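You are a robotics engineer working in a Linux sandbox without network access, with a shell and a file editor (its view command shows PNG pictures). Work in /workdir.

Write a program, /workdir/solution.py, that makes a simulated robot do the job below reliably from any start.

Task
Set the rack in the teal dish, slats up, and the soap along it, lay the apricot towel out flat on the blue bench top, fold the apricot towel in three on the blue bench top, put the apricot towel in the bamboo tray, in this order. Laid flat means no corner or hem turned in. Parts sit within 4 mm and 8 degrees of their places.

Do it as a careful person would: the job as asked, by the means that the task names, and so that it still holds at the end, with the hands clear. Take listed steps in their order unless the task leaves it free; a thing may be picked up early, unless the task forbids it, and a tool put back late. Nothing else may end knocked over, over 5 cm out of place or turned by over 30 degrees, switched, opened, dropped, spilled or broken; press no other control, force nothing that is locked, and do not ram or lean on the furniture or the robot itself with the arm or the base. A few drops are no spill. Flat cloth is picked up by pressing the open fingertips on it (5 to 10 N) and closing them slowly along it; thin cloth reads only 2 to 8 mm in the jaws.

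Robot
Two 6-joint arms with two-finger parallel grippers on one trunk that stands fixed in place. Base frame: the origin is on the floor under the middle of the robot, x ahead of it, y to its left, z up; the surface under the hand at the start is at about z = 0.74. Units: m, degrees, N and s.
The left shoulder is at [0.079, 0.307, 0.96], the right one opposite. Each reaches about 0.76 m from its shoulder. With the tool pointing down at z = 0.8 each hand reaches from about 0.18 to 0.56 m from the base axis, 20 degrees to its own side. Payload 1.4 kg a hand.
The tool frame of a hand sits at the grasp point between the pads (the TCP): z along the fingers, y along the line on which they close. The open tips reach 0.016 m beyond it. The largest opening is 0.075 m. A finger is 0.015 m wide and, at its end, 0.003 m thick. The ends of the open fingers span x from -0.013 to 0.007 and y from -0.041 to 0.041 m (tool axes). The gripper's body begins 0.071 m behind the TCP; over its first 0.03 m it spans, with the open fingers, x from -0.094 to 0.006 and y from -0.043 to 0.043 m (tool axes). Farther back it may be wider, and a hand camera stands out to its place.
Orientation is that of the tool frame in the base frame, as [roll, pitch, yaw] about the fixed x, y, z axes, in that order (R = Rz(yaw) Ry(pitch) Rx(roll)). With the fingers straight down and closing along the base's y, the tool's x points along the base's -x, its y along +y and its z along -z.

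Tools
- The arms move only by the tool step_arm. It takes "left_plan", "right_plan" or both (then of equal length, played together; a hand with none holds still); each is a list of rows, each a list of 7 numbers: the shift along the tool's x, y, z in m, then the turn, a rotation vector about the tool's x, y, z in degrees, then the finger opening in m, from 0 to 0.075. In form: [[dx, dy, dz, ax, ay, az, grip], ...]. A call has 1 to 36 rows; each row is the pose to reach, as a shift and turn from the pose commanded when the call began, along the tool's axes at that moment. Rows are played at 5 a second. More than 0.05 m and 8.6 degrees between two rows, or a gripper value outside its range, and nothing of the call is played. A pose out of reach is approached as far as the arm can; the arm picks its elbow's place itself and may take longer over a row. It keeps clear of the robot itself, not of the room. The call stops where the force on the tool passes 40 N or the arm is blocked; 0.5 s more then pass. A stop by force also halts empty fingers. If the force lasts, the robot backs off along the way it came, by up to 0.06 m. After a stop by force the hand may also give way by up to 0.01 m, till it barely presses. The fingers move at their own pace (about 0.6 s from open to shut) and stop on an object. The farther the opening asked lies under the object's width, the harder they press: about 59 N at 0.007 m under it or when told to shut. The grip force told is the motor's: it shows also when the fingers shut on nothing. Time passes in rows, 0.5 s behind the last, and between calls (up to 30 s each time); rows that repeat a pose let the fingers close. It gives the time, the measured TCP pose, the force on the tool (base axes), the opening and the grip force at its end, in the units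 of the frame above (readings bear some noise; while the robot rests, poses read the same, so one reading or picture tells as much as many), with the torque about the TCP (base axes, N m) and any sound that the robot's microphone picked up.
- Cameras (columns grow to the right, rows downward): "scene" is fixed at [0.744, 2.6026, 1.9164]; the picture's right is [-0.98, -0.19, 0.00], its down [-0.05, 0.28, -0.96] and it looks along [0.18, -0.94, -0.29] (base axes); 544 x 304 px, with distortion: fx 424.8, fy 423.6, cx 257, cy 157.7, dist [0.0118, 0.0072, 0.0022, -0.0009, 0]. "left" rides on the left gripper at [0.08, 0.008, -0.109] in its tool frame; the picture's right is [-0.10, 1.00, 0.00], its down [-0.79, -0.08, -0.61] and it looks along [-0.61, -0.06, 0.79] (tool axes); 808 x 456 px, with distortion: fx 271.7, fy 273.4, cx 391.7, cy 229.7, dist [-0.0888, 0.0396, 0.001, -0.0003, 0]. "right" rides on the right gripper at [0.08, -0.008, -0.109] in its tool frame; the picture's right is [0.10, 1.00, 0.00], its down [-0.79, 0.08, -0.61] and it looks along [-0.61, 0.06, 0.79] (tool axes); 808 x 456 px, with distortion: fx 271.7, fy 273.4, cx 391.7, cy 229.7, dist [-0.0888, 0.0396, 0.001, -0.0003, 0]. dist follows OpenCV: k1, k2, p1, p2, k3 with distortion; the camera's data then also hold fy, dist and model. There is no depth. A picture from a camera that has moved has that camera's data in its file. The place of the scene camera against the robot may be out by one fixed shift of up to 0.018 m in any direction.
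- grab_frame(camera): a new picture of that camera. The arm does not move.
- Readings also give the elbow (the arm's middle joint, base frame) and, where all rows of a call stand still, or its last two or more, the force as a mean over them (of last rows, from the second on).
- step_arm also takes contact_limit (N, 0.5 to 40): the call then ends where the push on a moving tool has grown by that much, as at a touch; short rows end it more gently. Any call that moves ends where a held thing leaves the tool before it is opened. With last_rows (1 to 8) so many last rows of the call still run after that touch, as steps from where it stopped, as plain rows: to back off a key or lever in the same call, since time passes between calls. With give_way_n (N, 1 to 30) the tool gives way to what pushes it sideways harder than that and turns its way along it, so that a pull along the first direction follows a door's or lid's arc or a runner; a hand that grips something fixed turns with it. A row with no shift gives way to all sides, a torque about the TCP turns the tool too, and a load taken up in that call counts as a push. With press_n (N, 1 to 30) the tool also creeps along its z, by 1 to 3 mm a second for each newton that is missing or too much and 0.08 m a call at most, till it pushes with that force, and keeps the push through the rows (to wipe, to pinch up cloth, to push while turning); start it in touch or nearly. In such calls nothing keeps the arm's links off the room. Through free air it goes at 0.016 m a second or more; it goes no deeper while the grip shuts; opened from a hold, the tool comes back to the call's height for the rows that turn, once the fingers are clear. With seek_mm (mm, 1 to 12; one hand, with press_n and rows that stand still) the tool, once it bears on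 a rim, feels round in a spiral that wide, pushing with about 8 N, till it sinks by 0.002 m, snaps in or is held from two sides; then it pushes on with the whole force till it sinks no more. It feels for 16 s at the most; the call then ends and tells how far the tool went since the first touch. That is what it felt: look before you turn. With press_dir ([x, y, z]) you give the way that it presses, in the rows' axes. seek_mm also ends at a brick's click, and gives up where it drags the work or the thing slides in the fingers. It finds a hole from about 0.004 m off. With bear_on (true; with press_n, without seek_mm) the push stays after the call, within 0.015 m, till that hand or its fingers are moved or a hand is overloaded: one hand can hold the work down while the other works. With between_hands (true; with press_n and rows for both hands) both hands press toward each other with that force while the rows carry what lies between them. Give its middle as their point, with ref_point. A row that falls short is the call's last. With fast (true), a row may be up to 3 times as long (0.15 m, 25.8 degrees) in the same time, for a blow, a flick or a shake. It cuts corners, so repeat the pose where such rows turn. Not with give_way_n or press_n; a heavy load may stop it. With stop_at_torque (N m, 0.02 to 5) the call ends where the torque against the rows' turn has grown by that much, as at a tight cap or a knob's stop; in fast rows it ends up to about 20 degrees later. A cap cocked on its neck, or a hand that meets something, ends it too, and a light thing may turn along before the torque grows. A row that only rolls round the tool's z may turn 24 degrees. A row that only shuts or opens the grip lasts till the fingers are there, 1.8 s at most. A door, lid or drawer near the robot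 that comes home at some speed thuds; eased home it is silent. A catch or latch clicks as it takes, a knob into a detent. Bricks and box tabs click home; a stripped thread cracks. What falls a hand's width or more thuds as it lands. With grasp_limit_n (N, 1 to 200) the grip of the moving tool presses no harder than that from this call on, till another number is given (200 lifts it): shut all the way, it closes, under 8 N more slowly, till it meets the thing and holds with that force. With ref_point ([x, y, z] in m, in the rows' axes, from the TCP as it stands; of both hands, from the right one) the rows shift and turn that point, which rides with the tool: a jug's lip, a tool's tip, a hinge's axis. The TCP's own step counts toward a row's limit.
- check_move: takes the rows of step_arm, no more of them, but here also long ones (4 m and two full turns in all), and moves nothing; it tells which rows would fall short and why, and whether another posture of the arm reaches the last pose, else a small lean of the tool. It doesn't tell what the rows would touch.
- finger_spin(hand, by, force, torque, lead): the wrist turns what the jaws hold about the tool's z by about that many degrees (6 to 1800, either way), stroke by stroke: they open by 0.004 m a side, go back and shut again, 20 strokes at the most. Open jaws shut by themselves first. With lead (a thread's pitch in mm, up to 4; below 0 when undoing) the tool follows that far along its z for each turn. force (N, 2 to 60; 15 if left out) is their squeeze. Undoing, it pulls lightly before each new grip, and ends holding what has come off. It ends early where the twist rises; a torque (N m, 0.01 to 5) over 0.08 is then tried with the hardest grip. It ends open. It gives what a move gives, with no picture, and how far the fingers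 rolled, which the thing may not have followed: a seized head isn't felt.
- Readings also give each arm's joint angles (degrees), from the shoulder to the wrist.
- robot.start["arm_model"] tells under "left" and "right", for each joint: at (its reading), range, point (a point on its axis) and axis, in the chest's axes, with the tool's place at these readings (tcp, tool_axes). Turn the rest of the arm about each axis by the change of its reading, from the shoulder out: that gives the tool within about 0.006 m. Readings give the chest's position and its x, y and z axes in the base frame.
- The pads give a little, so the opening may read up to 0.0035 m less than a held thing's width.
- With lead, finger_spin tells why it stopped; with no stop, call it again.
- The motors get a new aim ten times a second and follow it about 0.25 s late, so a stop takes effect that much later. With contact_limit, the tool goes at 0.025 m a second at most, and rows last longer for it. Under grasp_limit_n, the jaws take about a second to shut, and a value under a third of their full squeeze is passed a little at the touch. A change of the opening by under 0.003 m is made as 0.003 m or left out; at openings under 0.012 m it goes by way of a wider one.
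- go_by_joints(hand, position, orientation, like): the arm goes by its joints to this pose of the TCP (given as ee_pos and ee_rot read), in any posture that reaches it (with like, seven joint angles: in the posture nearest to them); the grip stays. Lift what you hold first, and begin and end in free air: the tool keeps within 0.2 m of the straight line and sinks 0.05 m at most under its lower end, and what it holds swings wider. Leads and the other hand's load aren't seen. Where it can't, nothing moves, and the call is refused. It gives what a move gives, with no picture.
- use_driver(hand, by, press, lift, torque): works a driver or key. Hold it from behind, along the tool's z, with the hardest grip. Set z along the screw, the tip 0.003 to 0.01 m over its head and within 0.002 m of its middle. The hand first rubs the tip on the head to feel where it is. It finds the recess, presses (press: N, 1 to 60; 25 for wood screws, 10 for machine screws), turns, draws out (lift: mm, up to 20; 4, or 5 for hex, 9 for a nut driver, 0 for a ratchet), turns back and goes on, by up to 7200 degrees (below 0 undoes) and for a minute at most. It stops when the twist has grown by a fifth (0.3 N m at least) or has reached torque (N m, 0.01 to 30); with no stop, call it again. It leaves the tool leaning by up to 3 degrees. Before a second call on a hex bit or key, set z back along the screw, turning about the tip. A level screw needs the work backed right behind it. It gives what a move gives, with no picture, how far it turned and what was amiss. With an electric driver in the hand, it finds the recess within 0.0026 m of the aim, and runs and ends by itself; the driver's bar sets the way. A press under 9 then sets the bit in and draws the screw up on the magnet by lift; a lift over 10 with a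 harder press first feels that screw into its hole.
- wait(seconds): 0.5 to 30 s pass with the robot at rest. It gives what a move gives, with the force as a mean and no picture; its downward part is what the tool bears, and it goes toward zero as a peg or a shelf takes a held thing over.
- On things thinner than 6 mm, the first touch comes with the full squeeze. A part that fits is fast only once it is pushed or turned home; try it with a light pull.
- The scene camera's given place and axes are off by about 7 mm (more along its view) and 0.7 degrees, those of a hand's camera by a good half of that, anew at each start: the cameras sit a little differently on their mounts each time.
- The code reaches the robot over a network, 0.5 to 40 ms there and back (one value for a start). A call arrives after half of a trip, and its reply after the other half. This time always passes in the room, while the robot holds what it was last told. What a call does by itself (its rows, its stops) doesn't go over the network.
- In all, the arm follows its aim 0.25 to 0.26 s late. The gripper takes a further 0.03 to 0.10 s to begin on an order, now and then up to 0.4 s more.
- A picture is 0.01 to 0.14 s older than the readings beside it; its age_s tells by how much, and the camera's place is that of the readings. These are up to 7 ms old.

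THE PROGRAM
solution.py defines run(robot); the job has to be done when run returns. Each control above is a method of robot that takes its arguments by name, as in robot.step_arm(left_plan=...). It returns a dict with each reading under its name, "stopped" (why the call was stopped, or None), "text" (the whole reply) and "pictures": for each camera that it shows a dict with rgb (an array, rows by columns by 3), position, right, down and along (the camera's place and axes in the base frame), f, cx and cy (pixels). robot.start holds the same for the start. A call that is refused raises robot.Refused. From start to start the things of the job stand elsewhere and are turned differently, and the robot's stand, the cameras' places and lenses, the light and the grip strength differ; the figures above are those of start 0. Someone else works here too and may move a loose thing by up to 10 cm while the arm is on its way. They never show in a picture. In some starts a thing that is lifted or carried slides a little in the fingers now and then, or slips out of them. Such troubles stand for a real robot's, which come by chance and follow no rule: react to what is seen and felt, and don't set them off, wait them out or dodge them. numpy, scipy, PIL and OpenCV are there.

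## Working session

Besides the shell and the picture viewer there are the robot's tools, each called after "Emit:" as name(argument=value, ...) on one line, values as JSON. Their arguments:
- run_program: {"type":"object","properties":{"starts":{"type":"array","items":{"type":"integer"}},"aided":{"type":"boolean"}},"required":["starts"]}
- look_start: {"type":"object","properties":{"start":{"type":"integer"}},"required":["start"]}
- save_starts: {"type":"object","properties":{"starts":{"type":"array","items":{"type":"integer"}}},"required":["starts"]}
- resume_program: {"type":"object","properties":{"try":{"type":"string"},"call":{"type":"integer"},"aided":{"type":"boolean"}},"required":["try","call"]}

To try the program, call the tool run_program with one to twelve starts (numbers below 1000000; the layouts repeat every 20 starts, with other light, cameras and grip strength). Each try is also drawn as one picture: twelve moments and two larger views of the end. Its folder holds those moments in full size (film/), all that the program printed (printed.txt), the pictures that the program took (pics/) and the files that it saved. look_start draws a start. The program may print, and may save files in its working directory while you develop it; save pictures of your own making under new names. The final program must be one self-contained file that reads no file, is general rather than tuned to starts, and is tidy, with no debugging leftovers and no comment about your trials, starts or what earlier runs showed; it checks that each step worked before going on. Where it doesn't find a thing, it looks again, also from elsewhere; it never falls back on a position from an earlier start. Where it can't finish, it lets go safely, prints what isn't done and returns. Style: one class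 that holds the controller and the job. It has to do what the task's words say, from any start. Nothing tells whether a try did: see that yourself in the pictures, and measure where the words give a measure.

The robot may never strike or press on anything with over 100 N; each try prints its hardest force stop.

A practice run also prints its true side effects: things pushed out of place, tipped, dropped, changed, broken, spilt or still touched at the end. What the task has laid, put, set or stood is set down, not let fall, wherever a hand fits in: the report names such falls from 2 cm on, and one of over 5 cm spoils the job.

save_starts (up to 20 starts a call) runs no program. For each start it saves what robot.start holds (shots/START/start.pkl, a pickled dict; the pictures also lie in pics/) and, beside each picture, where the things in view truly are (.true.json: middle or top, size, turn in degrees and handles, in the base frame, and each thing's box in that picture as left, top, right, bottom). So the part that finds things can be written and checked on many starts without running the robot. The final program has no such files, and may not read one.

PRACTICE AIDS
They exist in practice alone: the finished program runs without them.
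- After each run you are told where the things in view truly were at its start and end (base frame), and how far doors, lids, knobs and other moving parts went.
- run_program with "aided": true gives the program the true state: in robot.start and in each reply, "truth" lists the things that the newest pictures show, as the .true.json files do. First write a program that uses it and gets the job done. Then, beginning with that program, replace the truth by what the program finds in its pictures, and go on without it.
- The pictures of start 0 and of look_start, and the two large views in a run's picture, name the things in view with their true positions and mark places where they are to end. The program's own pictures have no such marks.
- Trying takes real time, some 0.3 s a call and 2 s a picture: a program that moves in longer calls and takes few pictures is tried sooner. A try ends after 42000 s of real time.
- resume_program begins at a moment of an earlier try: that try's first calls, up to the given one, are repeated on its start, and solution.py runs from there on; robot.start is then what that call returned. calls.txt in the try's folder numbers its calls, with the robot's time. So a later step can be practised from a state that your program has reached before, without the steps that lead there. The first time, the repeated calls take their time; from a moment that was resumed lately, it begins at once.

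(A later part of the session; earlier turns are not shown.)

```bash
cd /workdir/dev; ls -la; wc -l part*.py; cat build.sh; cat harness.py; cat g_common.py; cat m.py
```

```text
total 256
drwxr-xr-x 3 agent agent  4096 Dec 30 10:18 .
drwxr-xr-x 7 agent agent  4096 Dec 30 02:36 ..
drwxr-xr-x 2 agent agent  4096 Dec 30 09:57 __pycache__
-rwxr-xr-x 1 agent agent   301 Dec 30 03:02 build.sh
-rw-r--r-- 1 agent agent  2122 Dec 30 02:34 common.py
-rw-r--r-- 1 agent agent 59686 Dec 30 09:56 core.py
-rw-r--r-- 1 agent agent   893 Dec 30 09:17 g_common.py
-rw-r--r-- 1 agent agent  4244 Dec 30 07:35 harness.py
-rw-r--r-- 1 agent agent  1994 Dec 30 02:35 kin.py
-rw-r--r-- 1 agent agent  3823 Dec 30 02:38 lab.py
-rwxr-xr-x 1 agent agent   272 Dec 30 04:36 last.sh
-rwxr-xr-x 1 agent agent   254 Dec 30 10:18 lg.sh
-rw-r--r-- 1 agent agent  2397 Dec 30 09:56 m.py
-rw-r--r-- 1 agent agent  1009 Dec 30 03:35 m_fric.py
-rw-r--r-- 1 agent agent  1243 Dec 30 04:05 m_g1.py
-rw-r--r-- 1 agent agent   458 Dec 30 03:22 m_parts.py
-rw-r--r-- 1 agent agent  8962 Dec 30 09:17 old_air_cloth.txt
-rw-r--r-- 1 agent agent  1473 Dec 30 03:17 overlay.py
-rw-r--r-- 1 agent agent  6087 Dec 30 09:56 part0_head.py
-rw-r--r-- 1 agent agent  8560 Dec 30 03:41 part1_motion.py
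-rw-r--r-- 1 agent agent 22077 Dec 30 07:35 part2_vision.py
-rw-r--r-- 1 agent agent 12568 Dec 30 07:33 part3_parts.py
-rw-r--r-- 1 agent agent 10351 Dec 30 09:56 part4_cloth.py
-rw-r--r-- 1 agent agent    43 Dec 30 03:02 part9_tail.py
-rw-r--r-- 1 agent agent  1322 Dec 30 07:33 relook.py
-rw-r--r-- 1 agent agent  1531 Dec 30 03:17 replay0.py
-rw-r--r-- 1 agent agent  1397 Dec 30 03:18 replay1.py
-rw-r--r-- 1 agent agent   977 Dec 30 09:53 sh.py
-rw-r--r-- 1 agent agent  3194 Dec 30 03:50 shapefit.py
-rw-r--r-- 1 agent agent   580 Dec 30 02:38 sheet.py
-rw-r--r-- 1 agent agent  7235 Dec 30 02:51 study.py
-rw-r--r-- 1 agent agent  3396 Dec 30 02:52 study2.py
-rw-r--r-- 1 agent agent  2717 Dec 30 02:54 study3.py
  138 part0_head.py
  171 part1_motion.py
  372 part2_vision.py
  231 part3_parts.py
  182 part4_cloth.py
    3 part9_tail.py
 1097 total
#!/bin/bash
# build.sh [harness main file]  -> ../solution.py ; always writes core.py
cd /workdir/dev
cat part[0-9]*.py > core.py
if [ -n "$1" ]; then cat core.py harness.py $1 > ../solution.py; else cp core.py ../solution.py; fi
python3 -c "import ast;ast.parse(open('/workdir/solution.py').read())"


# ======================= development harness (not part of the final program) =======================
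import os, sys, pickle, time, traceback
sys.path.insert(0, '/workdir/dev')
import overlay
np.set_printoptions(precision=3, suppress=True, linewidth=200)
START = int(os.getcwd().split('start')[-1]) if 'start' in os.getcwd() else 0
LOG = open('log.txt', 'w', buffering=1)
def log(*a): print(*a, file=LOG)
class Spy:
    def __init__(s, robot, n=0):
        s.r = robot; s.start = robot.start; s.Refused = robot.Refused; s.n = n; s.job = None; s.truth = {}; s.t0 = time.time(); s.time = 0
        for t in robot.start.get('truth', []): s.truth[t['name']] = t
    def __getattr__(s, name):
        f = getattr(s.r, name)
        def g(**k):
            s.save(); r = f(**k); s.n += 1; s.time = r.get('time_s', s.time)
            for t in r.get('truth', []): s.truth[t['name']] = t
            who = '<'.join(fr.name for fr in traceback.extract_stack()[-2:-7:-1] if fr.name not in ('step', 'follow', 'look', 'run', 'main', '<module>'))
            if name == 'step_arm':
                hs = [h for h in HANDS if h + '_plan' in k]; s.job.reading.update(r)
                log(s.n, '%.1f' % s.time, who, len(k[hs[0] + '_plan']), *[f"{h[0].upper()}{(s.job.tip(h) - [0, 0, TOP]).round(3)} w{r[h + '_gripper_width']:.4f} F{r[h + '_wrist_force']}" for h in hs], (r['stopped'] or '')[:60])
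            return r
        return g
    def save(s):
        d = {k: v for k, v in s.job.__dict__.items() if k != 'robot'}
        d['reading'] = {k: v for k, v in d['reading'].items() if k not in ('pictures', 'text')}
        os.makedirs('st', exist_ok=True); pickle.dump(d, open(f'st/{s.n}.pkl', 'wb'))
class Dev(BenchJob):
    def look(s, hand):
        before = {k: pickle.loads(pickle.dumps(v)) for k, v in s.__dict__.items() if k not in ('robot', 'reading')}
        before['reading'] = {k: v for k, v in s.reading.items() if k not in ('pictures', 'text')}
        v = super().look(hand); n = s.robot.n
        pickle.dump(dict(pic=v.picture, cam=hand, job=before, truth=dict(s.robot.truth)), open(f'p{n:03d}_{hand}.pkl', 'wb'))
        t = s.towel_truth()
        log(n, 'look', hand, sorted(v.seen - {'bench'}))
        return v
    def report(s, tag, name, pose):
        d = s.thing('dish'); e = pose[0] + pose[1][:, 2] * SIZE[name][2] / 2 - d[0] - [0, 0, .008]
        log('   ', tag, name, 'est', (e * 1e3).round(1), round(wrap(heading(pose[1][:, 0]) - heading(d[1][:, 0]), 180), 1), round(np.degrees(np.arccos(min(1, pose[1][2, 2])))), 'true', s.true_off(name, 'dish'))
    def held_pose(s, v, name, held):
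        h = super().held_pose(v, name, held); s.report('held' if h is not held else 'NOT SEEN held', name, (v.tool[0] + v.tool[1] @ h[0], v.tool[1] @ h[1])); return h
    def part_seen(s, v, name):
        p = super().part_seen(v, name)
        if p is not None and np.linalg.norm(p[0] - s.thing('dish')[0]) < .05: s.report('seen', name, p)
        return p
    def shift(s):
        return np.r_[s.thing('dish')[0][:2] - s.robot.truth['teal soap dish']['centre'][:2], 0]
    def corners(s): return np.array(s.towel_truth()['own_corners']) + s.shift()
    def say(s, tag):
        t = s.towel_truth(); log('  ##', tag, t['own_corners'], t['lies_open'], t['top_z'])
    def note(s, tag, p, x):
        K = s.corners(); k = K[np.linalg.norm(K - p, axis=1).argmin()]
        log('   ', tag, p, 'true-est', ((k - p) * 1e3).round(), 'x', np.round(x, 4))
    def towel_truth(s): return s.robot.truth.get('apricot towel')
    def true_off(s, a, b):
        T = s.robot.truth; N = dict(dish='teal soap dish', rack='slatted soap rack', soap='lavender guest soap')
        if N[a] not in T or N[b] not in T: return None
        A, B = T[N[a]], T[N[b]]
        return '%s %d %d' % (((np.array(A['centre']) - B['centre']) * 1e3).round().astype(int), wrap(A['yaw'] - B['yaw'], 180), A['tilt'])
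def begin(robot, resume=None):
    """resume=(try, call): take the job's state from that try"""
    spy = Spy(robot, resume[1] if resume else 0)
    if resume:
        J = Dev.__new__(Dev); J.__dict__.update(pickle.load(open(f'/workdir/runs/{resume[0]}/st/{resume[1]}.pkl', 'rb'))); J.robot = spy
    else:
        J = Dev(spy)
    spy.job = J
    return J
def done(J):
    J.robot.save(); t=J.towel_truth(); print(J.robot.n,'w',J.width('left'),J.width('right'),'sim',J.robot.time,'real', round(time.time() - J.robot.t0))
def grab(J,h,pt,along=None,op=0.05,force=7,pile=.008):
    o=J.pinch_pose(h,at(pt,0),along); log('  pinch pose',h,pt,along,o and (round(heading(o[1][:,1])-90),round(np.degrees(np.arccos(-o[1][2,2])))))
    if o is None: raise RuntimeError('no pinch pose')
    p,R=o
    J.rise([h],0.09); J.follow({h:[(p+[0,0,.09],R,op),(p+[0,0,.05],R,op)]},hold=1); J.look(h)
    ok=J.pinch(h,p,R,op,force,pile); J.look(h); J.say('pinched %s %.4f'%(ok,J.width(h))); return ok
def prep(J):
    J.survey(); J.park(['left'])
    if 'basket' not in J.found: J.find('basket','right')
    if 'tray' not in J.found: J.find('tray','left')
def near(J,h):
    K=J.corners(); d=np.linalg.norm(K-J.tip(h),axis=1); return 'ABCD'[d.argmin()]+' %.3f'%d.min()
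def done(J):
    J.robot.save(); t=J.towel_truth(); print(J.robot.n,'w',J.width('left'),J.width('right'),'sim',J.robot.time,'real', round(time.time() - J.robot.t0))
def grab(J,h,pt,along=None,op=0.05,force=7,pile=.008):
    o=J.pinch_pose(h,at(pt,0),along); log('  pinch pose',h,pt,along,o and (round(heading(o[1][:,1])-90),round(np.degrees(np.arccos(-o[1][2,2])))))
    if o is None: raise RuntimeError('no pinch pose')
    p,R=o
    J.rise([h],0.09); J.follow({h:[(p+[0,0,.09],R,op),(p+[0,0,.05],R,op)]},hold=1); J.look(h)
    ok=J.pinch(h,p,R,op,force,pile); J.look(h); J.say('pinched %s %.4f'%(ok,J.width(h))); return ok
def prep(J):
    J.survey(); J.park(['left'])
    if 'basket' not in J.found: J.find('basket','right')
    if 'tray' not in J.found: J.find('tray','left')
def near(J,h):
    K=J.corners(); d=np.linalg.norm(K-J.tip(h),axis=1); return 'ABCD'[d.argmin()]+' %.3f'%d.min()
def run(robot):
    J = begin(robot)
    try:
        prep(J); J.take_from_basket(); J.say('hung')
        ok=J.take_lowest('left'); J.say('K1 %s '%ok+near(J,'left')+' R '+near(J,'right'))
        if ok:
            L,R=J.tip('left'),J.tip('right'); n=np.linalg.norm(L-R); k=np.linalg.norm(J.corners()-L,axis=1).argmin(); b=[1,0,3,2][k]
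            x=max(.46,J.thing('dish')[0][0]+.105); pl=[];pr=[]
            e0=unit(R-L); e1=unit([0,-1,.2]); L1=at((x,.17),.31)
            for t in np.arange(1,7)/6:
                l=L+(L1-L)*[t,t,t*t]; pl.append(l); pr.append(l+unit(e0*(1-t)+e1*t)*n*.97)
            J.sweep({'left':pl,'right':pr},.13); J.say('spread'); J.look('left'); J.look('right')
            d=e1*n*.97; pl=[at((x,.17),.23),at((x+.13,.17),.10)]
            J.sweep({'left':pl,'right':[p+d for p in pl]},.1); J.say('laid'); J.look('left'); J.look('right')
            J.sweep({'left':[at((x+.14,.2),.08)],'right':[at((x+.14,-.1),.04)]},.1)
            J.set_grip(['right'],OPEN,2); J.sweep({'right':[J.tip('right')+[-.02,-.01,.05],at((x-.05,-.1),.17)]},.15); J.look('right'); J.say('released')
            K=J.corners(); w=unit((unit(K[k]-K[b])+unit(K[[2,3,0,1][k]]-K[b]))*[1,1,0])
            if grab(J,'right',K[b]+w*.036,heading(w)+90,.052):
                J.sweep({'left':[at((.55,.16),.2),at((.53,.125),.5)],'right':[at((.55,-.06),.2),at((.53,-.115),.5)]},.14); J.say('curtain L '+near(J,'left')+' R '+near(J,'right')); J.look('left')
    except RuntimeError as e: print(e)
    done(J)
```

```bash
cd /workdir/dev; cat part0_head.py part1_motion.py
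```

```text
"""Soap dish and guest towel job for a robot with two soft arms and hand cameras.

The arms' readings are some degrees and millimetres off, so every picture is also used to
refine a model of each arm and its camera against the bench's edges and the things on it.
All poses in the job are true poses in the base frame; the model turns them into readings.
"""
from types import SimpleNamespace

import cv2
import numpy as np
from scipy.linalg import block_diag
from scipy.spatial.transform import Rotation

HANDS = ("left", "right")
SIDE = {"left": 1, "right": -1}
OTHER = {"left": "right", "right": "left"}

# The robot (m, degrees).
SHOULDER = {hand: np.array([0.06, 0.3 * SIDE[hand], 0.96]) for hand in HANDS}
UPPER_ARM, FOREARM, WRIST_DROP, SHOULDER_OUT = 0.264, (0.245, 0.06), 0.074, 0.02
WRIST_TO_TCP = np.array([-0.044, 0.0, -0.1663])
JOINT_LOW = np.array([-148.0, -88.0, 2.0, -88.0, 2.0, -118.0])
JOINT_HIGH = np.array([173.0, 118.0, 175.0, 88.0, 178.0, 118.0])
FRICTION = np.array([0.26, 0.72, 0.35, 0.2, 0.42, 0.31])  # how far each joint trails its aim
FULL_STRETCH = 0.512
DOWN = np.diag([-1.0, 1.0, -1.0])
TIP = np.array([-0.002, 0.0, 0.016])  # middle of the fingertips in the tool frame
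CAMERA_BODY = np.array([0.087, 0.0, -0.118])
OPEN = 0.075

# The things: length, width, height (m).
TOP = 0.74
SIZE = {"bench": (0.69, 1.186, 0.036), "dish": (0.104, 0.064, 0.016), "rack": (0.09, 0.05, 0.022),
        "soap": (0.07, 0.044, 0.024), "tray": (0.329, 0.209, 0.02), "basket": (0.2, 0.2, 0.035)}
TOWEL = (0.40, 0.28)
STANDING = {"dish": 0.052, "tray": 0.02, "basket": 0.036}  # heights of what the towel has to keep off
HANG = {hand: np.array([0.52, 0.03 * SIDE[hand]]) for hand in HANDS}  # where each hand lets the towel hang
GRASP_HEIGHT, CARRY_HEIGHT = 0.0135, 0.042  # fingertips over a part's underside; a carried part over the bench
SEAT = {"rack": 0.004, "soap": 0.026}  # height of each part's underside when it is in its place

# What is estimated: for each arm six joint offsets (degrees), the camera's shift (mm) and turn
# (degrees) on its mount, its lens scale (%) and centre (px); for each thing x, y (mm) and turn.
SLOT = {"left": slice(0, 15), "right": slice(15, 30), "bench": slice(30, 33), "dish": slice(33, 36),
        "tray": slice(36, 39), "rack": slice(39, 42), "soap": slice(42, 45), "basket": slice(45, 48)}
SLOTS = 48
ARM_SPREAD = [0.9, 0.9, 0.9, 2.4, 1.5, 1.3, 2.8, 2.8, 2.8, 0.3, 0.3, 0.3, 1.2, 2.0, 2.0]
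EDGE_NOISE = {"bench": 8.0, "tray": 8.0, "basket": 12.0, "dish": 3.5, "rack": 3.5, "soap": 3.5}  # px
JOINT_PLAY = np.array([0.2, 0.2, 0.2, 0.45, 0.5, 0.45])


def rot(axis, degrees):
    """Rotation matrix about the base's x (0), y (1) or z (2)."""
    c, s = np.cos(np.radians(degrees)), np.sin(np.radians(degrees))
    i, j = (axis + 1) % 3, (axis + 2) % 3
    m = np.eye(3)
    m[i, i], m[i, j], m[j, i], m[j, j] = c, -s, s, c
    return m


def turn(vector):
    """Rotation matrix of a rotation vector in degrees."""
    return cv2.Rodrigues(np.radians(np.asarray(vector, float)))[0]


def turn_of(matrix):
    """Rotation vector in degrees of a rotation matrix."""
    return Rotation.from_matrix(matrix).as_rotvec(degrees=True)


def unit(v):
    return np.asarray(v, float) / (np.linalg.norm(v) + 1e-12)


def heading(v):
    return float(np.degrees(np.arctan2(v[1], v[0])))


def wrap(degrees, period=360.0):
    return (degrees + period / 2) % period - period / 2


def at(point, height):
    """The point's x and y at a height over the bench top."""
    return np.array([point[0], point[1], TOP + height])


def facing(yaw, tilt=0.0, toward=None):
    """Tool orientation: camera looking along yaw, fingers leaning by tilt toward a heading."""
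    toward = yaw if toward is None else toward
    return rot(2, toward) @ rot(1, -tilt) @ rot(2, yaw - toward) @ DOWN


def rounded(length, width, radius, z):
    """Points round a rectangle with rounded corners."""
    a = np.radians(np.arange(4)[:, None] * 90 + np.arange(0, 91, 30))
    x = np.array([[1], [-1], [-1], [1]]) * (length / 2 - radius) + radius * np.cos(a)
    y = np.array([[1], [1], [-1], [-1]]) * (width / 2 - radius) + radius * np.sin(a)
    return np.c_[x.ravel(), y.ravel(), np.full(x.size, z)]


def block(length, width, low, high):
    return np.array([[i * length / 2, j * width / 2, z] for i in (-1, 1) for j in (-1, 1) for z in (low, high)])


# Points that span each thing's outline, from the middle of its underside (the bench: of its top).
SHAPE = {
    "bench": block(*SIZE["bench"][:2], -SIZE["bench"][2], 0.0),
    "dish": np.vstack([rounded(0.1041, 0.0641, 0.01, 0.014), rounded(0.1019, 0.0606, 0.0085, 0.0034)]),
    "rack": np.vstack([block(0.0892, 0.0496, 0.017, 0.022), block(0.077, 0.042, 0.0, 0.017)]),
    "soap": np.vstack([rounded(0.0696 - 2 * k, 0.0438 - 2 * k, 0.0074 - k, z) for k, dz in
                       ((0.0, 0.007), (0.001, 0.0035), (0.0035, 0.001), (0.0065, 0.0)) for z in (dz, 0.024 - dz)]),
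    "basket": np.vstack([rounded(0.2, 0.2, 0.016, z) for z in (0.0, 0.035)]),
    "tray": np.vstack([rounded(0.329, 0.209, 0.012, 0.02), rounded(0.321, 0.201, 0.012, 0.0)]),
}


class BenchJob:
    """The controller, the vision and the job."""

    def __init__(self, robot):
        self.robot = robot
        self.reading = dict(robot.start)
        self.grip = {hand: OPEN for hand in HANDS}
        self.mount = {}
        for hand in HANDS:
            picture = robot.start["pictures"][hand]
            place, axes = self.read_pose(hand)
            self.mount[hand] = (axes.T @ (picture["position"] - place), axes.T @ self.picture_axes(picture))
        self.state = np.zeros(SLOTS)
        self.covariance = np.diag(np.r_[ARM_SPREAD, ARM_SPREAD, [100.0, 100.0, 0.1], [300.0, 300.0, 90.0] * 5] ** 2)
        self.play = {hand: np.zeros(6) for hand in HANDS}
        self.lead = {hand: np.zeros(6) for hand in HANDS}
        self.bench_colour = {}
        self.found, self.tips_known = set(), set()
        self.on_bench = {"dish", "tray", "basket", "rack", "soap"}
        self.rack_offset = np.zeros(3)
        self.done = []

    # ------------------------------------------------------------------ kinematics

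    @staticmethod
    def forward(hand, q):
        """TCP pose at six joint angles."""
        axes = rot(2, -SIDE[hand] * q[0])
        place = SHOULDER[hand] + axes[:, 0] * SHOULDER_OUT
        for angle, link in ((q[1], (0, 0, UPPER_ARM)), (q[2] - 90, (FOREARM[0], 0, FOREARM[1])),
                            (q[3] - 90, (0, 0, -WRIST_DROP))):
            axes = axes @ rot(1, angle)
            place = place + axes @ link
        axes = axes @ rot(0, SIDE[hand] * (q[4] - 90)) @ rot(2, SIDE[hand] * q[5])
        return place + axes @ WRIST_TO_TCP, axes @ DOWN

    @staticmethod
    def inverse(hand, place, axes):
        """Joint angles for a TCP pose, and how far the arm is stretched for it."""
        wrist = place - axes @ DOWN @ WRIST_TO_TCP - SHOULDER[hand]
        swing = heading(wrist)
        local = rot(2, -swing) @ axes @ DOWN
        pitch = np.arctan2(local[0, 2], local[2, 2])
        out = np.hypot(*wrist[:2]) - SHOULDER_OUT + WRIST_DROP * np.sin(pitch)
        up = wrist[2] + WRIST_DROP * np.cos(pitch)
        stretch, forearm = np.hypot(out, up), np.hypot(*FOREARM)
        bend = np.arccos(np.clip((stretch ** 2 - UPPER_ARM ** 2 - forearm ** 2) / (2 * UPPER_ARM * forearm), -1, 1))
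        q2 = np.arctan2(out, up) - np.arctan2(forearm * np.sin(bend), UPPER_ARM + forearm * np.cos(bend))
        q3 = bend + np.arctan2(FOREARM[1], FOREARM[0])
        q5 = np.pi / 2 - SIDE[hand] * np.arcsin(np.clip(local[1, 2], -1, 1))
        q6 = SIDE[hand] * np.arctan2(local[1, 0], local[1, 1])
        return np.r_[-SIDE[hand] * swing, np.degrees([q2, q3, pitch - q2 - q3 + np.pi, q5, q6])], stretch

    def slack(self, hand, place, axes):
        """How much room the arm has left at a pose, in degrees or mm; below 0 it is out of reach."""
        q, stretch = self.inverse(hand, place, axes)
        q = q - self.offsets(hand)
        return min((q - JOINT_LOW).min(), (JOINT_HIGH - q).min(), (FULL_STRETCH - stretch) * 1000)

    def offsets(self, hand):
        return self.state[SLOT[hand]][:6] + self.play[hand]

    def read_pose(self, hand):
        axes = Rotation.from_euler("xyz", self.reading[hand + "_ee_rot"], degrees=True).as_matrix()
        return np.array(self.reading[hand + "_ee_pos"], float), axes

    def joints(self, hand):
        return self.inverse(hand, *self.read_pose(hand))[0]

    def pose(self, hand):
        """Where the TCP truly is."""
        return self.forward(hand, self.joints(hand) + self.offsets(hand))

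    def tip(self, hand):
        place, axes = self.pose(hand)
        return place + axes @ TIP

    def width(self, hand):
        return self.reading[hand + "_gripper_width"]

    # ------------------------------------------------------------------ motion

    def step(self, **arguments):
        reply = self.robot.step_arm(**arguments)
        self.reading.update(reply)
        return reply["stopped"]

    def between(self, hand, start, end, count):
        """Poses from start to end: in a straight line where the arm can follow that, else by its joints."""
        parts = np.arange(1, count + 1) / count
        line = [start[0] + (end[0] - start[0]) * t for t in parts]
        change = turn_of(end[1] @ start[1].T)
        q0, q1 = self.inverse(hand, *start)[0], self.inverse(hand, *end)[0]
        by_joints = [self.forward(hand, q0 + (q1 - q0) * t) for t in parts]
        least = min(0.0, self.slack(hand, *start), self.slack(hand, *end)) - 1.0
        for way in ([(p, turn(change * t) @ start[1]) for p, t in zip(line, parts)],
                    [(p, pose[1]) for p, pose in zip(line, by_joints)]):
            if all(self.slack(hand, *pose) >= least for pose in way):
                return way
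        return by_joints

    def follow(self, ways, pace=0.04, hold=0, **options):
        """Move hands together through equally many (place, axes, opening) each; None keeps a value."""
        last = {hand: self.pose(hand) for hand in ways}
        rows = {hand: [] for hand in ways}
        for goals in zip(*ways.values()):
            ends = {hand: (last[hand][0] if g[0] is None else np.asarray(g[0], float),
                           last[hand][1] if g[1] is None else g[1]) for hand, g in zip(ways, goals)}
            count = 1
            while True:
                legs = {hand: [last[hand]] + self.between(hand, last[hand], ends[hand], count) for hand in ways}
                excess = max(self.stride(a, b, pace, 7.5) for leg in legs.values() for a, b in zip(leg, leg[1:]))
                if excess <= 1.0 or count > 100:
                    break
                count = max(count + 1, int(np.ceil(count * excess)))
            for hand, goal in zip(ways, goals):
                opening = self.grip[hand] if goal[2] is None else goal[2]
                rows[hand] += [(*pose, opening) for pose in legs[hand][1:]]
                self.grip[hand] = opening
            last = ends
        return self.play_rows({hand: rows[hand] + rows[hand][-1:] * hold for hand in ways}, **options)

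    @staticmethod
    def stride(a, b, length, angle):
        """The step between two poses, as a share of the greatest one allowed."""
        return max(np.linalg.norm(b[0] - a[0]) / length, np.linalg.norm(turn_of(b[1] @ a[1].T)) / angle)

    def play_rows(self, rows, **options):
        """Send rows of true poses, with each joint's aim ahead of the joint by what its friction holds back."""
        aims, limits = {}, np.array([0.0495, 8.5]) * (3 if options.get("fast") else 1)
        for hand in rows:
            before, lead = self.joints(hand), self.lead[hand]
            aims[hand] = [(before + lead, rows[hand][0][2])]
            for place, axes, opening in rows[hand]:
                q = self.inverse(hand, place, axes)[0] - self.offsets(hand)
                lead = np.clip(lead + 12 * (q - before), -FRICTION, FRICTION)
                aims[hand].append((q + lead, opening))
                before = q
        i = 1
        while i < len(next(iter(aims.values()))):
            if all(self.stride(self.forward(hand, aim[i - 1][0]), self.forward(hand, aim[i][0]), *limits) <= 1
                   for hand, aim in aims.items()):
                i += 1
            else:
                for aim in aims.values():
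                    aim.insert(i, ((aim[i - 1][0] + aim[i][0]) / 2, aim[i][1]))
        for first in range(0, i - 1, 36):
            plans = {}
            for hand, aim in aims.items():
                p0, r0 = self.forward(hand, aim[first][0])
                poses = [(*self.forward(hand, q), opening) for q, opening in aim[first + 1:first + 37]]
                plans[hand + "_plan"] = [[float(v) for v in (*(r0.T @ (p - p0)), *turn_of(r0.T @ r), opening)]
                                         for p, r, opening in poses]
            stopped = self.step(**plans, **options)
            for hand, aim in aims.items():
                lead = aim[:first + 37][-1][0] - self.joints(hand)
                self.lead[hand] = np.zeros(6) if stopped else np.clip(lead, -FRICTION, FRICTION)
            if stopped:
                return stopped
        return None

    def move(self, hand, place=None, axes=None, opening=None, **options):
        return self.follow({hand: [(place, axes, opening)]}, **options)

    def settle(self, hand, place, axes, within=0.001, tries=4):
        """Work a hand up to a pose against the joints' friction; its height may be off by twice as much."""
        for attempt in range(tries + 1):
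            now = self.pose(hand)
            if np.linalg.norm((now[0] - place) * [1, 1, 0.5]) < within and self.stride(now, (now[0], axes), 1, 1.2) < 1:
                return True
            if attempt < tries:
                self.move(hand, place, axes, pace=0.012)
        return False

    def set_grip(self, hands, opening, rows=2, **options):
        for hand in hands:
            self.grip[hand] = opening
        return self.step(**{hand + "_plan": [[0.0] * 6 + [float(opening)]] * rows for hand in hands}, **options)

    def rise(self, hands, height):
        """Lift hands straight up until their tips are at least that high over the bench."""
        ways = {}
        for hand in hands:
            lack = TOP + height - self.tip(hand)[2]
            if lack > 0.005:
                ways[hand] = [(self.pose(hand)[0] + [0, 0, lack], None, None)]
        if ways:
            self.follow(ways)

    @staticmethod
    def rest_pose(hand):
        return np.array([0.27, 0.4 * SIDE[hand], 0.98]), facing(0.0)
```

```bash
cd /workdir/dev; cat part4_cloth.py part9_tail.py
```

```text
    # ------------------------------------------------------------------ handling cloth

    def obstacle_height(self, point, margin):
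        """Height of what stands on the bench within a margin of a point."""
        return max(tall * (self.distance(name, point) < margin) for name, tall in STANDING.items())

    def pinch_pose(self, hand, tip, along=None):
        """The easiest TCP pose with both fingertips level at a point, closing along a heading if it can."""
        radial, options = heading(tip - SHOULDER[hand]), []
        for yaw in radial + np.arange(-90, 91, 7.5):
            for tilt in np.arange(0, 43, 3):
                axes = facing(yaw, tilt)
                place = tip - axes @ TIP
                if min(self.slack(hand, place + [0, 0, up], axes) for up in (0.0, 0.04)) > 3:
                    camera = place + axes @ CAMERA_BODY
                    if camera[2] - TOP - self.obstacle_height(camera, 0.035) > 0.033:
                        miss = abs(wrap(yaw + 90 - along, 180)) if along is not None else 0.0
                        options.append((tilt + miss + 0.2 * abs(yaw - radial), place, axes))
                    break
        return min(options, key=lambda option: option[0])[1:] if options else None

    def air_pose(self, hand, tip, yaw=None, least=0.0):
        """TCP pose with the fingertips at a point, leaning no more than the reach needs."""
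        yaw = heading(tip - SHOULDER[hand]) if yaw is None else yaw
        poses = []
        for tilt in np.arange(least, 103, 2.5):
            axes = facing(yaw, tilt)
            poses.append((self.slack(hand, tip - axes @ TIP, axes), tip - axes @ TIP, axes))
            if poses[-1][0] > 5:
                break
        return max(poses, key=lambda pose: pose[0])[1:]

    def attitude(self, hand):
        """The hand's yaw and tilt."""
        axes = self.pose(hand)[1]
        return heading(axes[:, 1]) - 90, np.degrees(np.arctan2(axes[2, 0] * -1, -axes[2, 2]))

    def sweep(self, paths, speed=0.15, yaws=None, least=0.0, hold=0):
        """Lead the fingertips of one or both hands along equally many points each, starting and ending gently."""
        lines = {hand: np.array([self.tip(hand), *path]) for hand, path in paths.items()}
        marks = np.r_[0, np.cumsum(np.max([np.linalg.norm(np.diff(line, axis=0), axis=1) for line in lines.values()], 0) + 1e-6)]
        count = int(marks[-1] / speed * 5) + 5
        pace = np.minimum(1.0, np.minimum(np.arange(count) + 0.5, np.arange(count)[::-1] + 0.5) / 5)
        along = np.cumsum(pace) / pace.sum()
        rows = {}
        for hand, line in lines.items():
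            tips = np.stack([np.interp(along * marks[-1], marks, line[:, k]) for k in range(3)], 1)
            yaw0, tilt0 = self.attitude(hand)
            blend = np.minimum(1.0, along * marks[-1] / min(marks[-1], 0.3))
            rows[hand] = []
            for tip, part in zip(tips, blend):
                yaw = (yaws or {}).get(hand, heading(tip - SHOULDER[hand]))
                pose = self.air_pose(hand, tip, yaw0 + wrap(yaw - yaw0) * part, tilt0 + (least - tilt0) * part)
                rows[hand].append((*pose, self.grip[hand]))
            rows[hand] += rows[hand][-1:] * hold
        return self.play_rows(rows)

    def press(self, hand, openings, force):
        """Press the fingertips down while they go through these openings."""
        down = [float(v) for v in -self.pose(hand)[1][2]]
        self.step(**{hand + "_plan": [[0.0] * 6 + [float(opening)] for opening in openings]},
                  press_n=force, press_dir=down, grasp_limit_n=200)
        self.grip[hand], self.lead[hand] = openings[-1], np.zeros(6)

    def pinch(self, hand, place, axes, opening=0.05, force=7, pile=0.006):
        """Pinch up cloth that lies up to pile high under a TCP pose, from just above; tells whether it is in the jaws."""
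        self.move(hand, place + [0, 0, pile + 0.004], axes, opening, pace=0.015)
        for _ in range(3):
            self.press(hand, [opening] * 8, force)
            if self.tip(hand)[2] - TOP < pile + 0.004:
                self.press(hand, [*np.arange(opening - 0.006, 0.0115, -0.006), 0.0], force)
                self.grip[hand] = 0.0
                return self.has_cloth(hand)
        return False

    def has_cloth(self, hand):
        return 0.0012 < self.width(hand) < 0.035 and self.grip[hand] == 0.0

    def take_from_basket(self):
        """Pinch the towel up out of its basket, off its middle so that one corner will hang lowest."""
        hand = "right"
        for attempt in range(8):
            place, axes = self.thing("basket")
            ways = sorted((axes @ [i, j, 0] for i in (-1, 1) for j in (-1, 1)),
                          key=lambda way: np.linalg.norm(place + 0.1 * way - [0.52, 0.0, TOP]))
            way = ways[attempt // 2]
            pose = self.pinch_pose(hand, place + 0.035 * way, heading(way) + 90)
            if pose is None:
                continue
            self.rise([hand], 0.1)
            self.follow({hand: [(pose[0] + [0, 0, up], pose[1], 0.052) for up in (0.11, 0.07)]}, hold=1)
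            self.look(hand)
            if np.linalg.norm(self.thing("basket")[0] - place) > 0.012:
                continue
            if self.pinch(hand, *pose, 0.052, pile=0.024):
                self.sweep({hand: [at(self.tip(hand), 0.08), at(place, 0.2), at(place, 0.45), at(HANG[hand], 0.585)]}, 0.16)
            if self.has_cloth(hand):
                return
            self.set_grip([hand], OPEN)
        raise RuntimeError("the towel would not come out of its basket")

    def lowest_end(self, view, hung, near):
        """How the lowest end of a towel that hangs from a point shows, taken to lie as far off as the point near.

        Gives the ray to its tip, and the width and middle of its lowest few centimetres.
        """
        mask = cv2.morphologyEx(view.mask["towel"].astype(np.uint8), cv2.MORPH_OPEN, np.ones((2, 2), np.uint8))
        contours = [c[:, 0] for c in cv2.findContours(mask, cv2.RETR_EXTERNAL, cv2.CHAIN_APPROX_NONE)[0]
                    if cv2.contourArea(c) > 150]
        if not contours:
            return None
        ways = (self.rays(view, np.vstack(contours)) * view.scale + view.shift) @ view.axes.T
        ahead = unit((near - view.place) * [1, 1, 0])
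        points = view.place + ways * ((near - view.place) @ ahead / np.maximum(ways @ ahead, 1e-3))[:, None]
        points = points[(np.linalg.norm((points - hung)[:, :2], axis=1) < 0.16) & (np.abs(hung[2] - points[:, 2] - 0.36) < 0.2)]
        if len(points) < 30:
            return None
        tip = points[points[:, 2] < points[:, 2].min() + 0.002].mean(0)
        sideways = np.cross([0, 0, 1], ahead)
        across = (points - tip)[points[:, 2] < tip[2] + 0.04] @ sideways
        across = across[np.abs(across) < 0.07]
        return SimpleNamespace(ray=(view.place, tip), width=np.ptp(across), yaw=heading(tip - view.place),
                               aside=sideways * np.clip((across.min() + across.max()) / 2, -0.02, 0.02))

    @staticmethod
    def crossing(rays):
        """The point nearest to some rays, each through two points, and how far it is from each."""
        across = [np.eye(3) - np.outer(unit(b - a), unit(b - a)) for a, b in rays]
        point = np.linalg.solve(sum(across), sum(m @ a for m, (a, _) in zip(across, rays)))
        return point, np.array([np.linalg.norm(m @ (point - a)) for m, (a, _) in zip(across, rays)])

    def sight_corner(self, hand, hung):
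        """Look at the hanging towel's lowest corner from all sides that the hand reaches: (corner, sightings)."""
        radial, corner, sights = heading(hung - SHOULDER[hand]), at(hung, 0.2), []
        for swing in (35, 13, -10, -32, -55):
            yaw = radial + swing * SIDE[hand]
            back, tilt = (0.14, 62) if sights else (0.17, 52)
            middle = at((corner + hung) / 2, corner[2] - TOP + 0.06)
            self.move(hand, middle - back * rot(2, yaw)[:, 0], facing(yaw, tilt), OPEN, hold=1)
            sight = self.lowest_end(self.look(hand), hung, corner)
            if sight:
                sights.append(sight)
                corner = self.crossing([s.ray for s in sights[-3:]])[0] if len(sights) > 1 else sight.ray[1]
                self.note("sight", corner, (sight.yaw, sight.width))
        if len(sights) < 3:
            return None, []
        while True:
            corner, misses = self.crossing([s.ray for s in sights])
            if misses.max() < 0.01 or len(sights) == 3:
                return corner, sorted(sights, key=lambda sight: sight.width)
            del sights[misses.argmax()]

    def take_lowest(self, hand):
        """Take the lowest corner of the towel that hangs from the other hand, edge on and in one layer."""
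        holder = OTHER[hand]
        hung = self.tip(holder)
        corner, sights = self.sight_corner(hand, hung)
        for sight in sights[:3]:
            yaw = sight.yaw
            ahead = rot(2, yaw)[:, 0]
            axes = next((a for a in (facing(yaw, tilt) for tilt in (85, 78, 72))
                         if min(self.slack(hand, corner + [0, 0, 0.015] - back * ahead, a) for back in (0.0, 0.09)) > 3), None)
            if axes is None:
                continue
            now = self.pose(hand)[0]
            ring = [corner + [0, 0, 0.06] - 0.14 * rot(2, a)[:, 0] for a in np.linspace(heading(corner - now), yaw, 4)[1:]]
            self.follow({hand: [(p, facing(heading(corner - p), 66), OPEN) for p in ring]
                        + [(corner + [0, 0, 0.015] - 0.09 * ahead, axes, OPEN)]}, hold=2)
            fresh = self.lowest_end(self.look(hand), hung, corner)
            if fresh is None:
                continue
            goal = fresh.ray[1] + fresh.aside + [0, 0, 0.015] + 0.004 * ahead
            self.note("fresh", fresh.ray[1], (yaw, fresh.width))
            self.follow({hand: [(goal - 0.06 * ahead, axes, None), (goal, axes, None)]}, pace=0.02, hold=1)
            self.note("at", self.look(hand) and self.pose(hand)[0], 0)
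            self.set_grip([hand], 0.0, 3, grasp_limit_n=200)
            if self.has_cloth(hand) and self.width(hand) < 0.0055:
                return True
            self.set_grip([hand], OPEN, 2)
            self.move(hand, goal - 0.1 * ahead, axes, pace=0.025)
        return False

def run(robot):
    BenchJob(robot).run()
```

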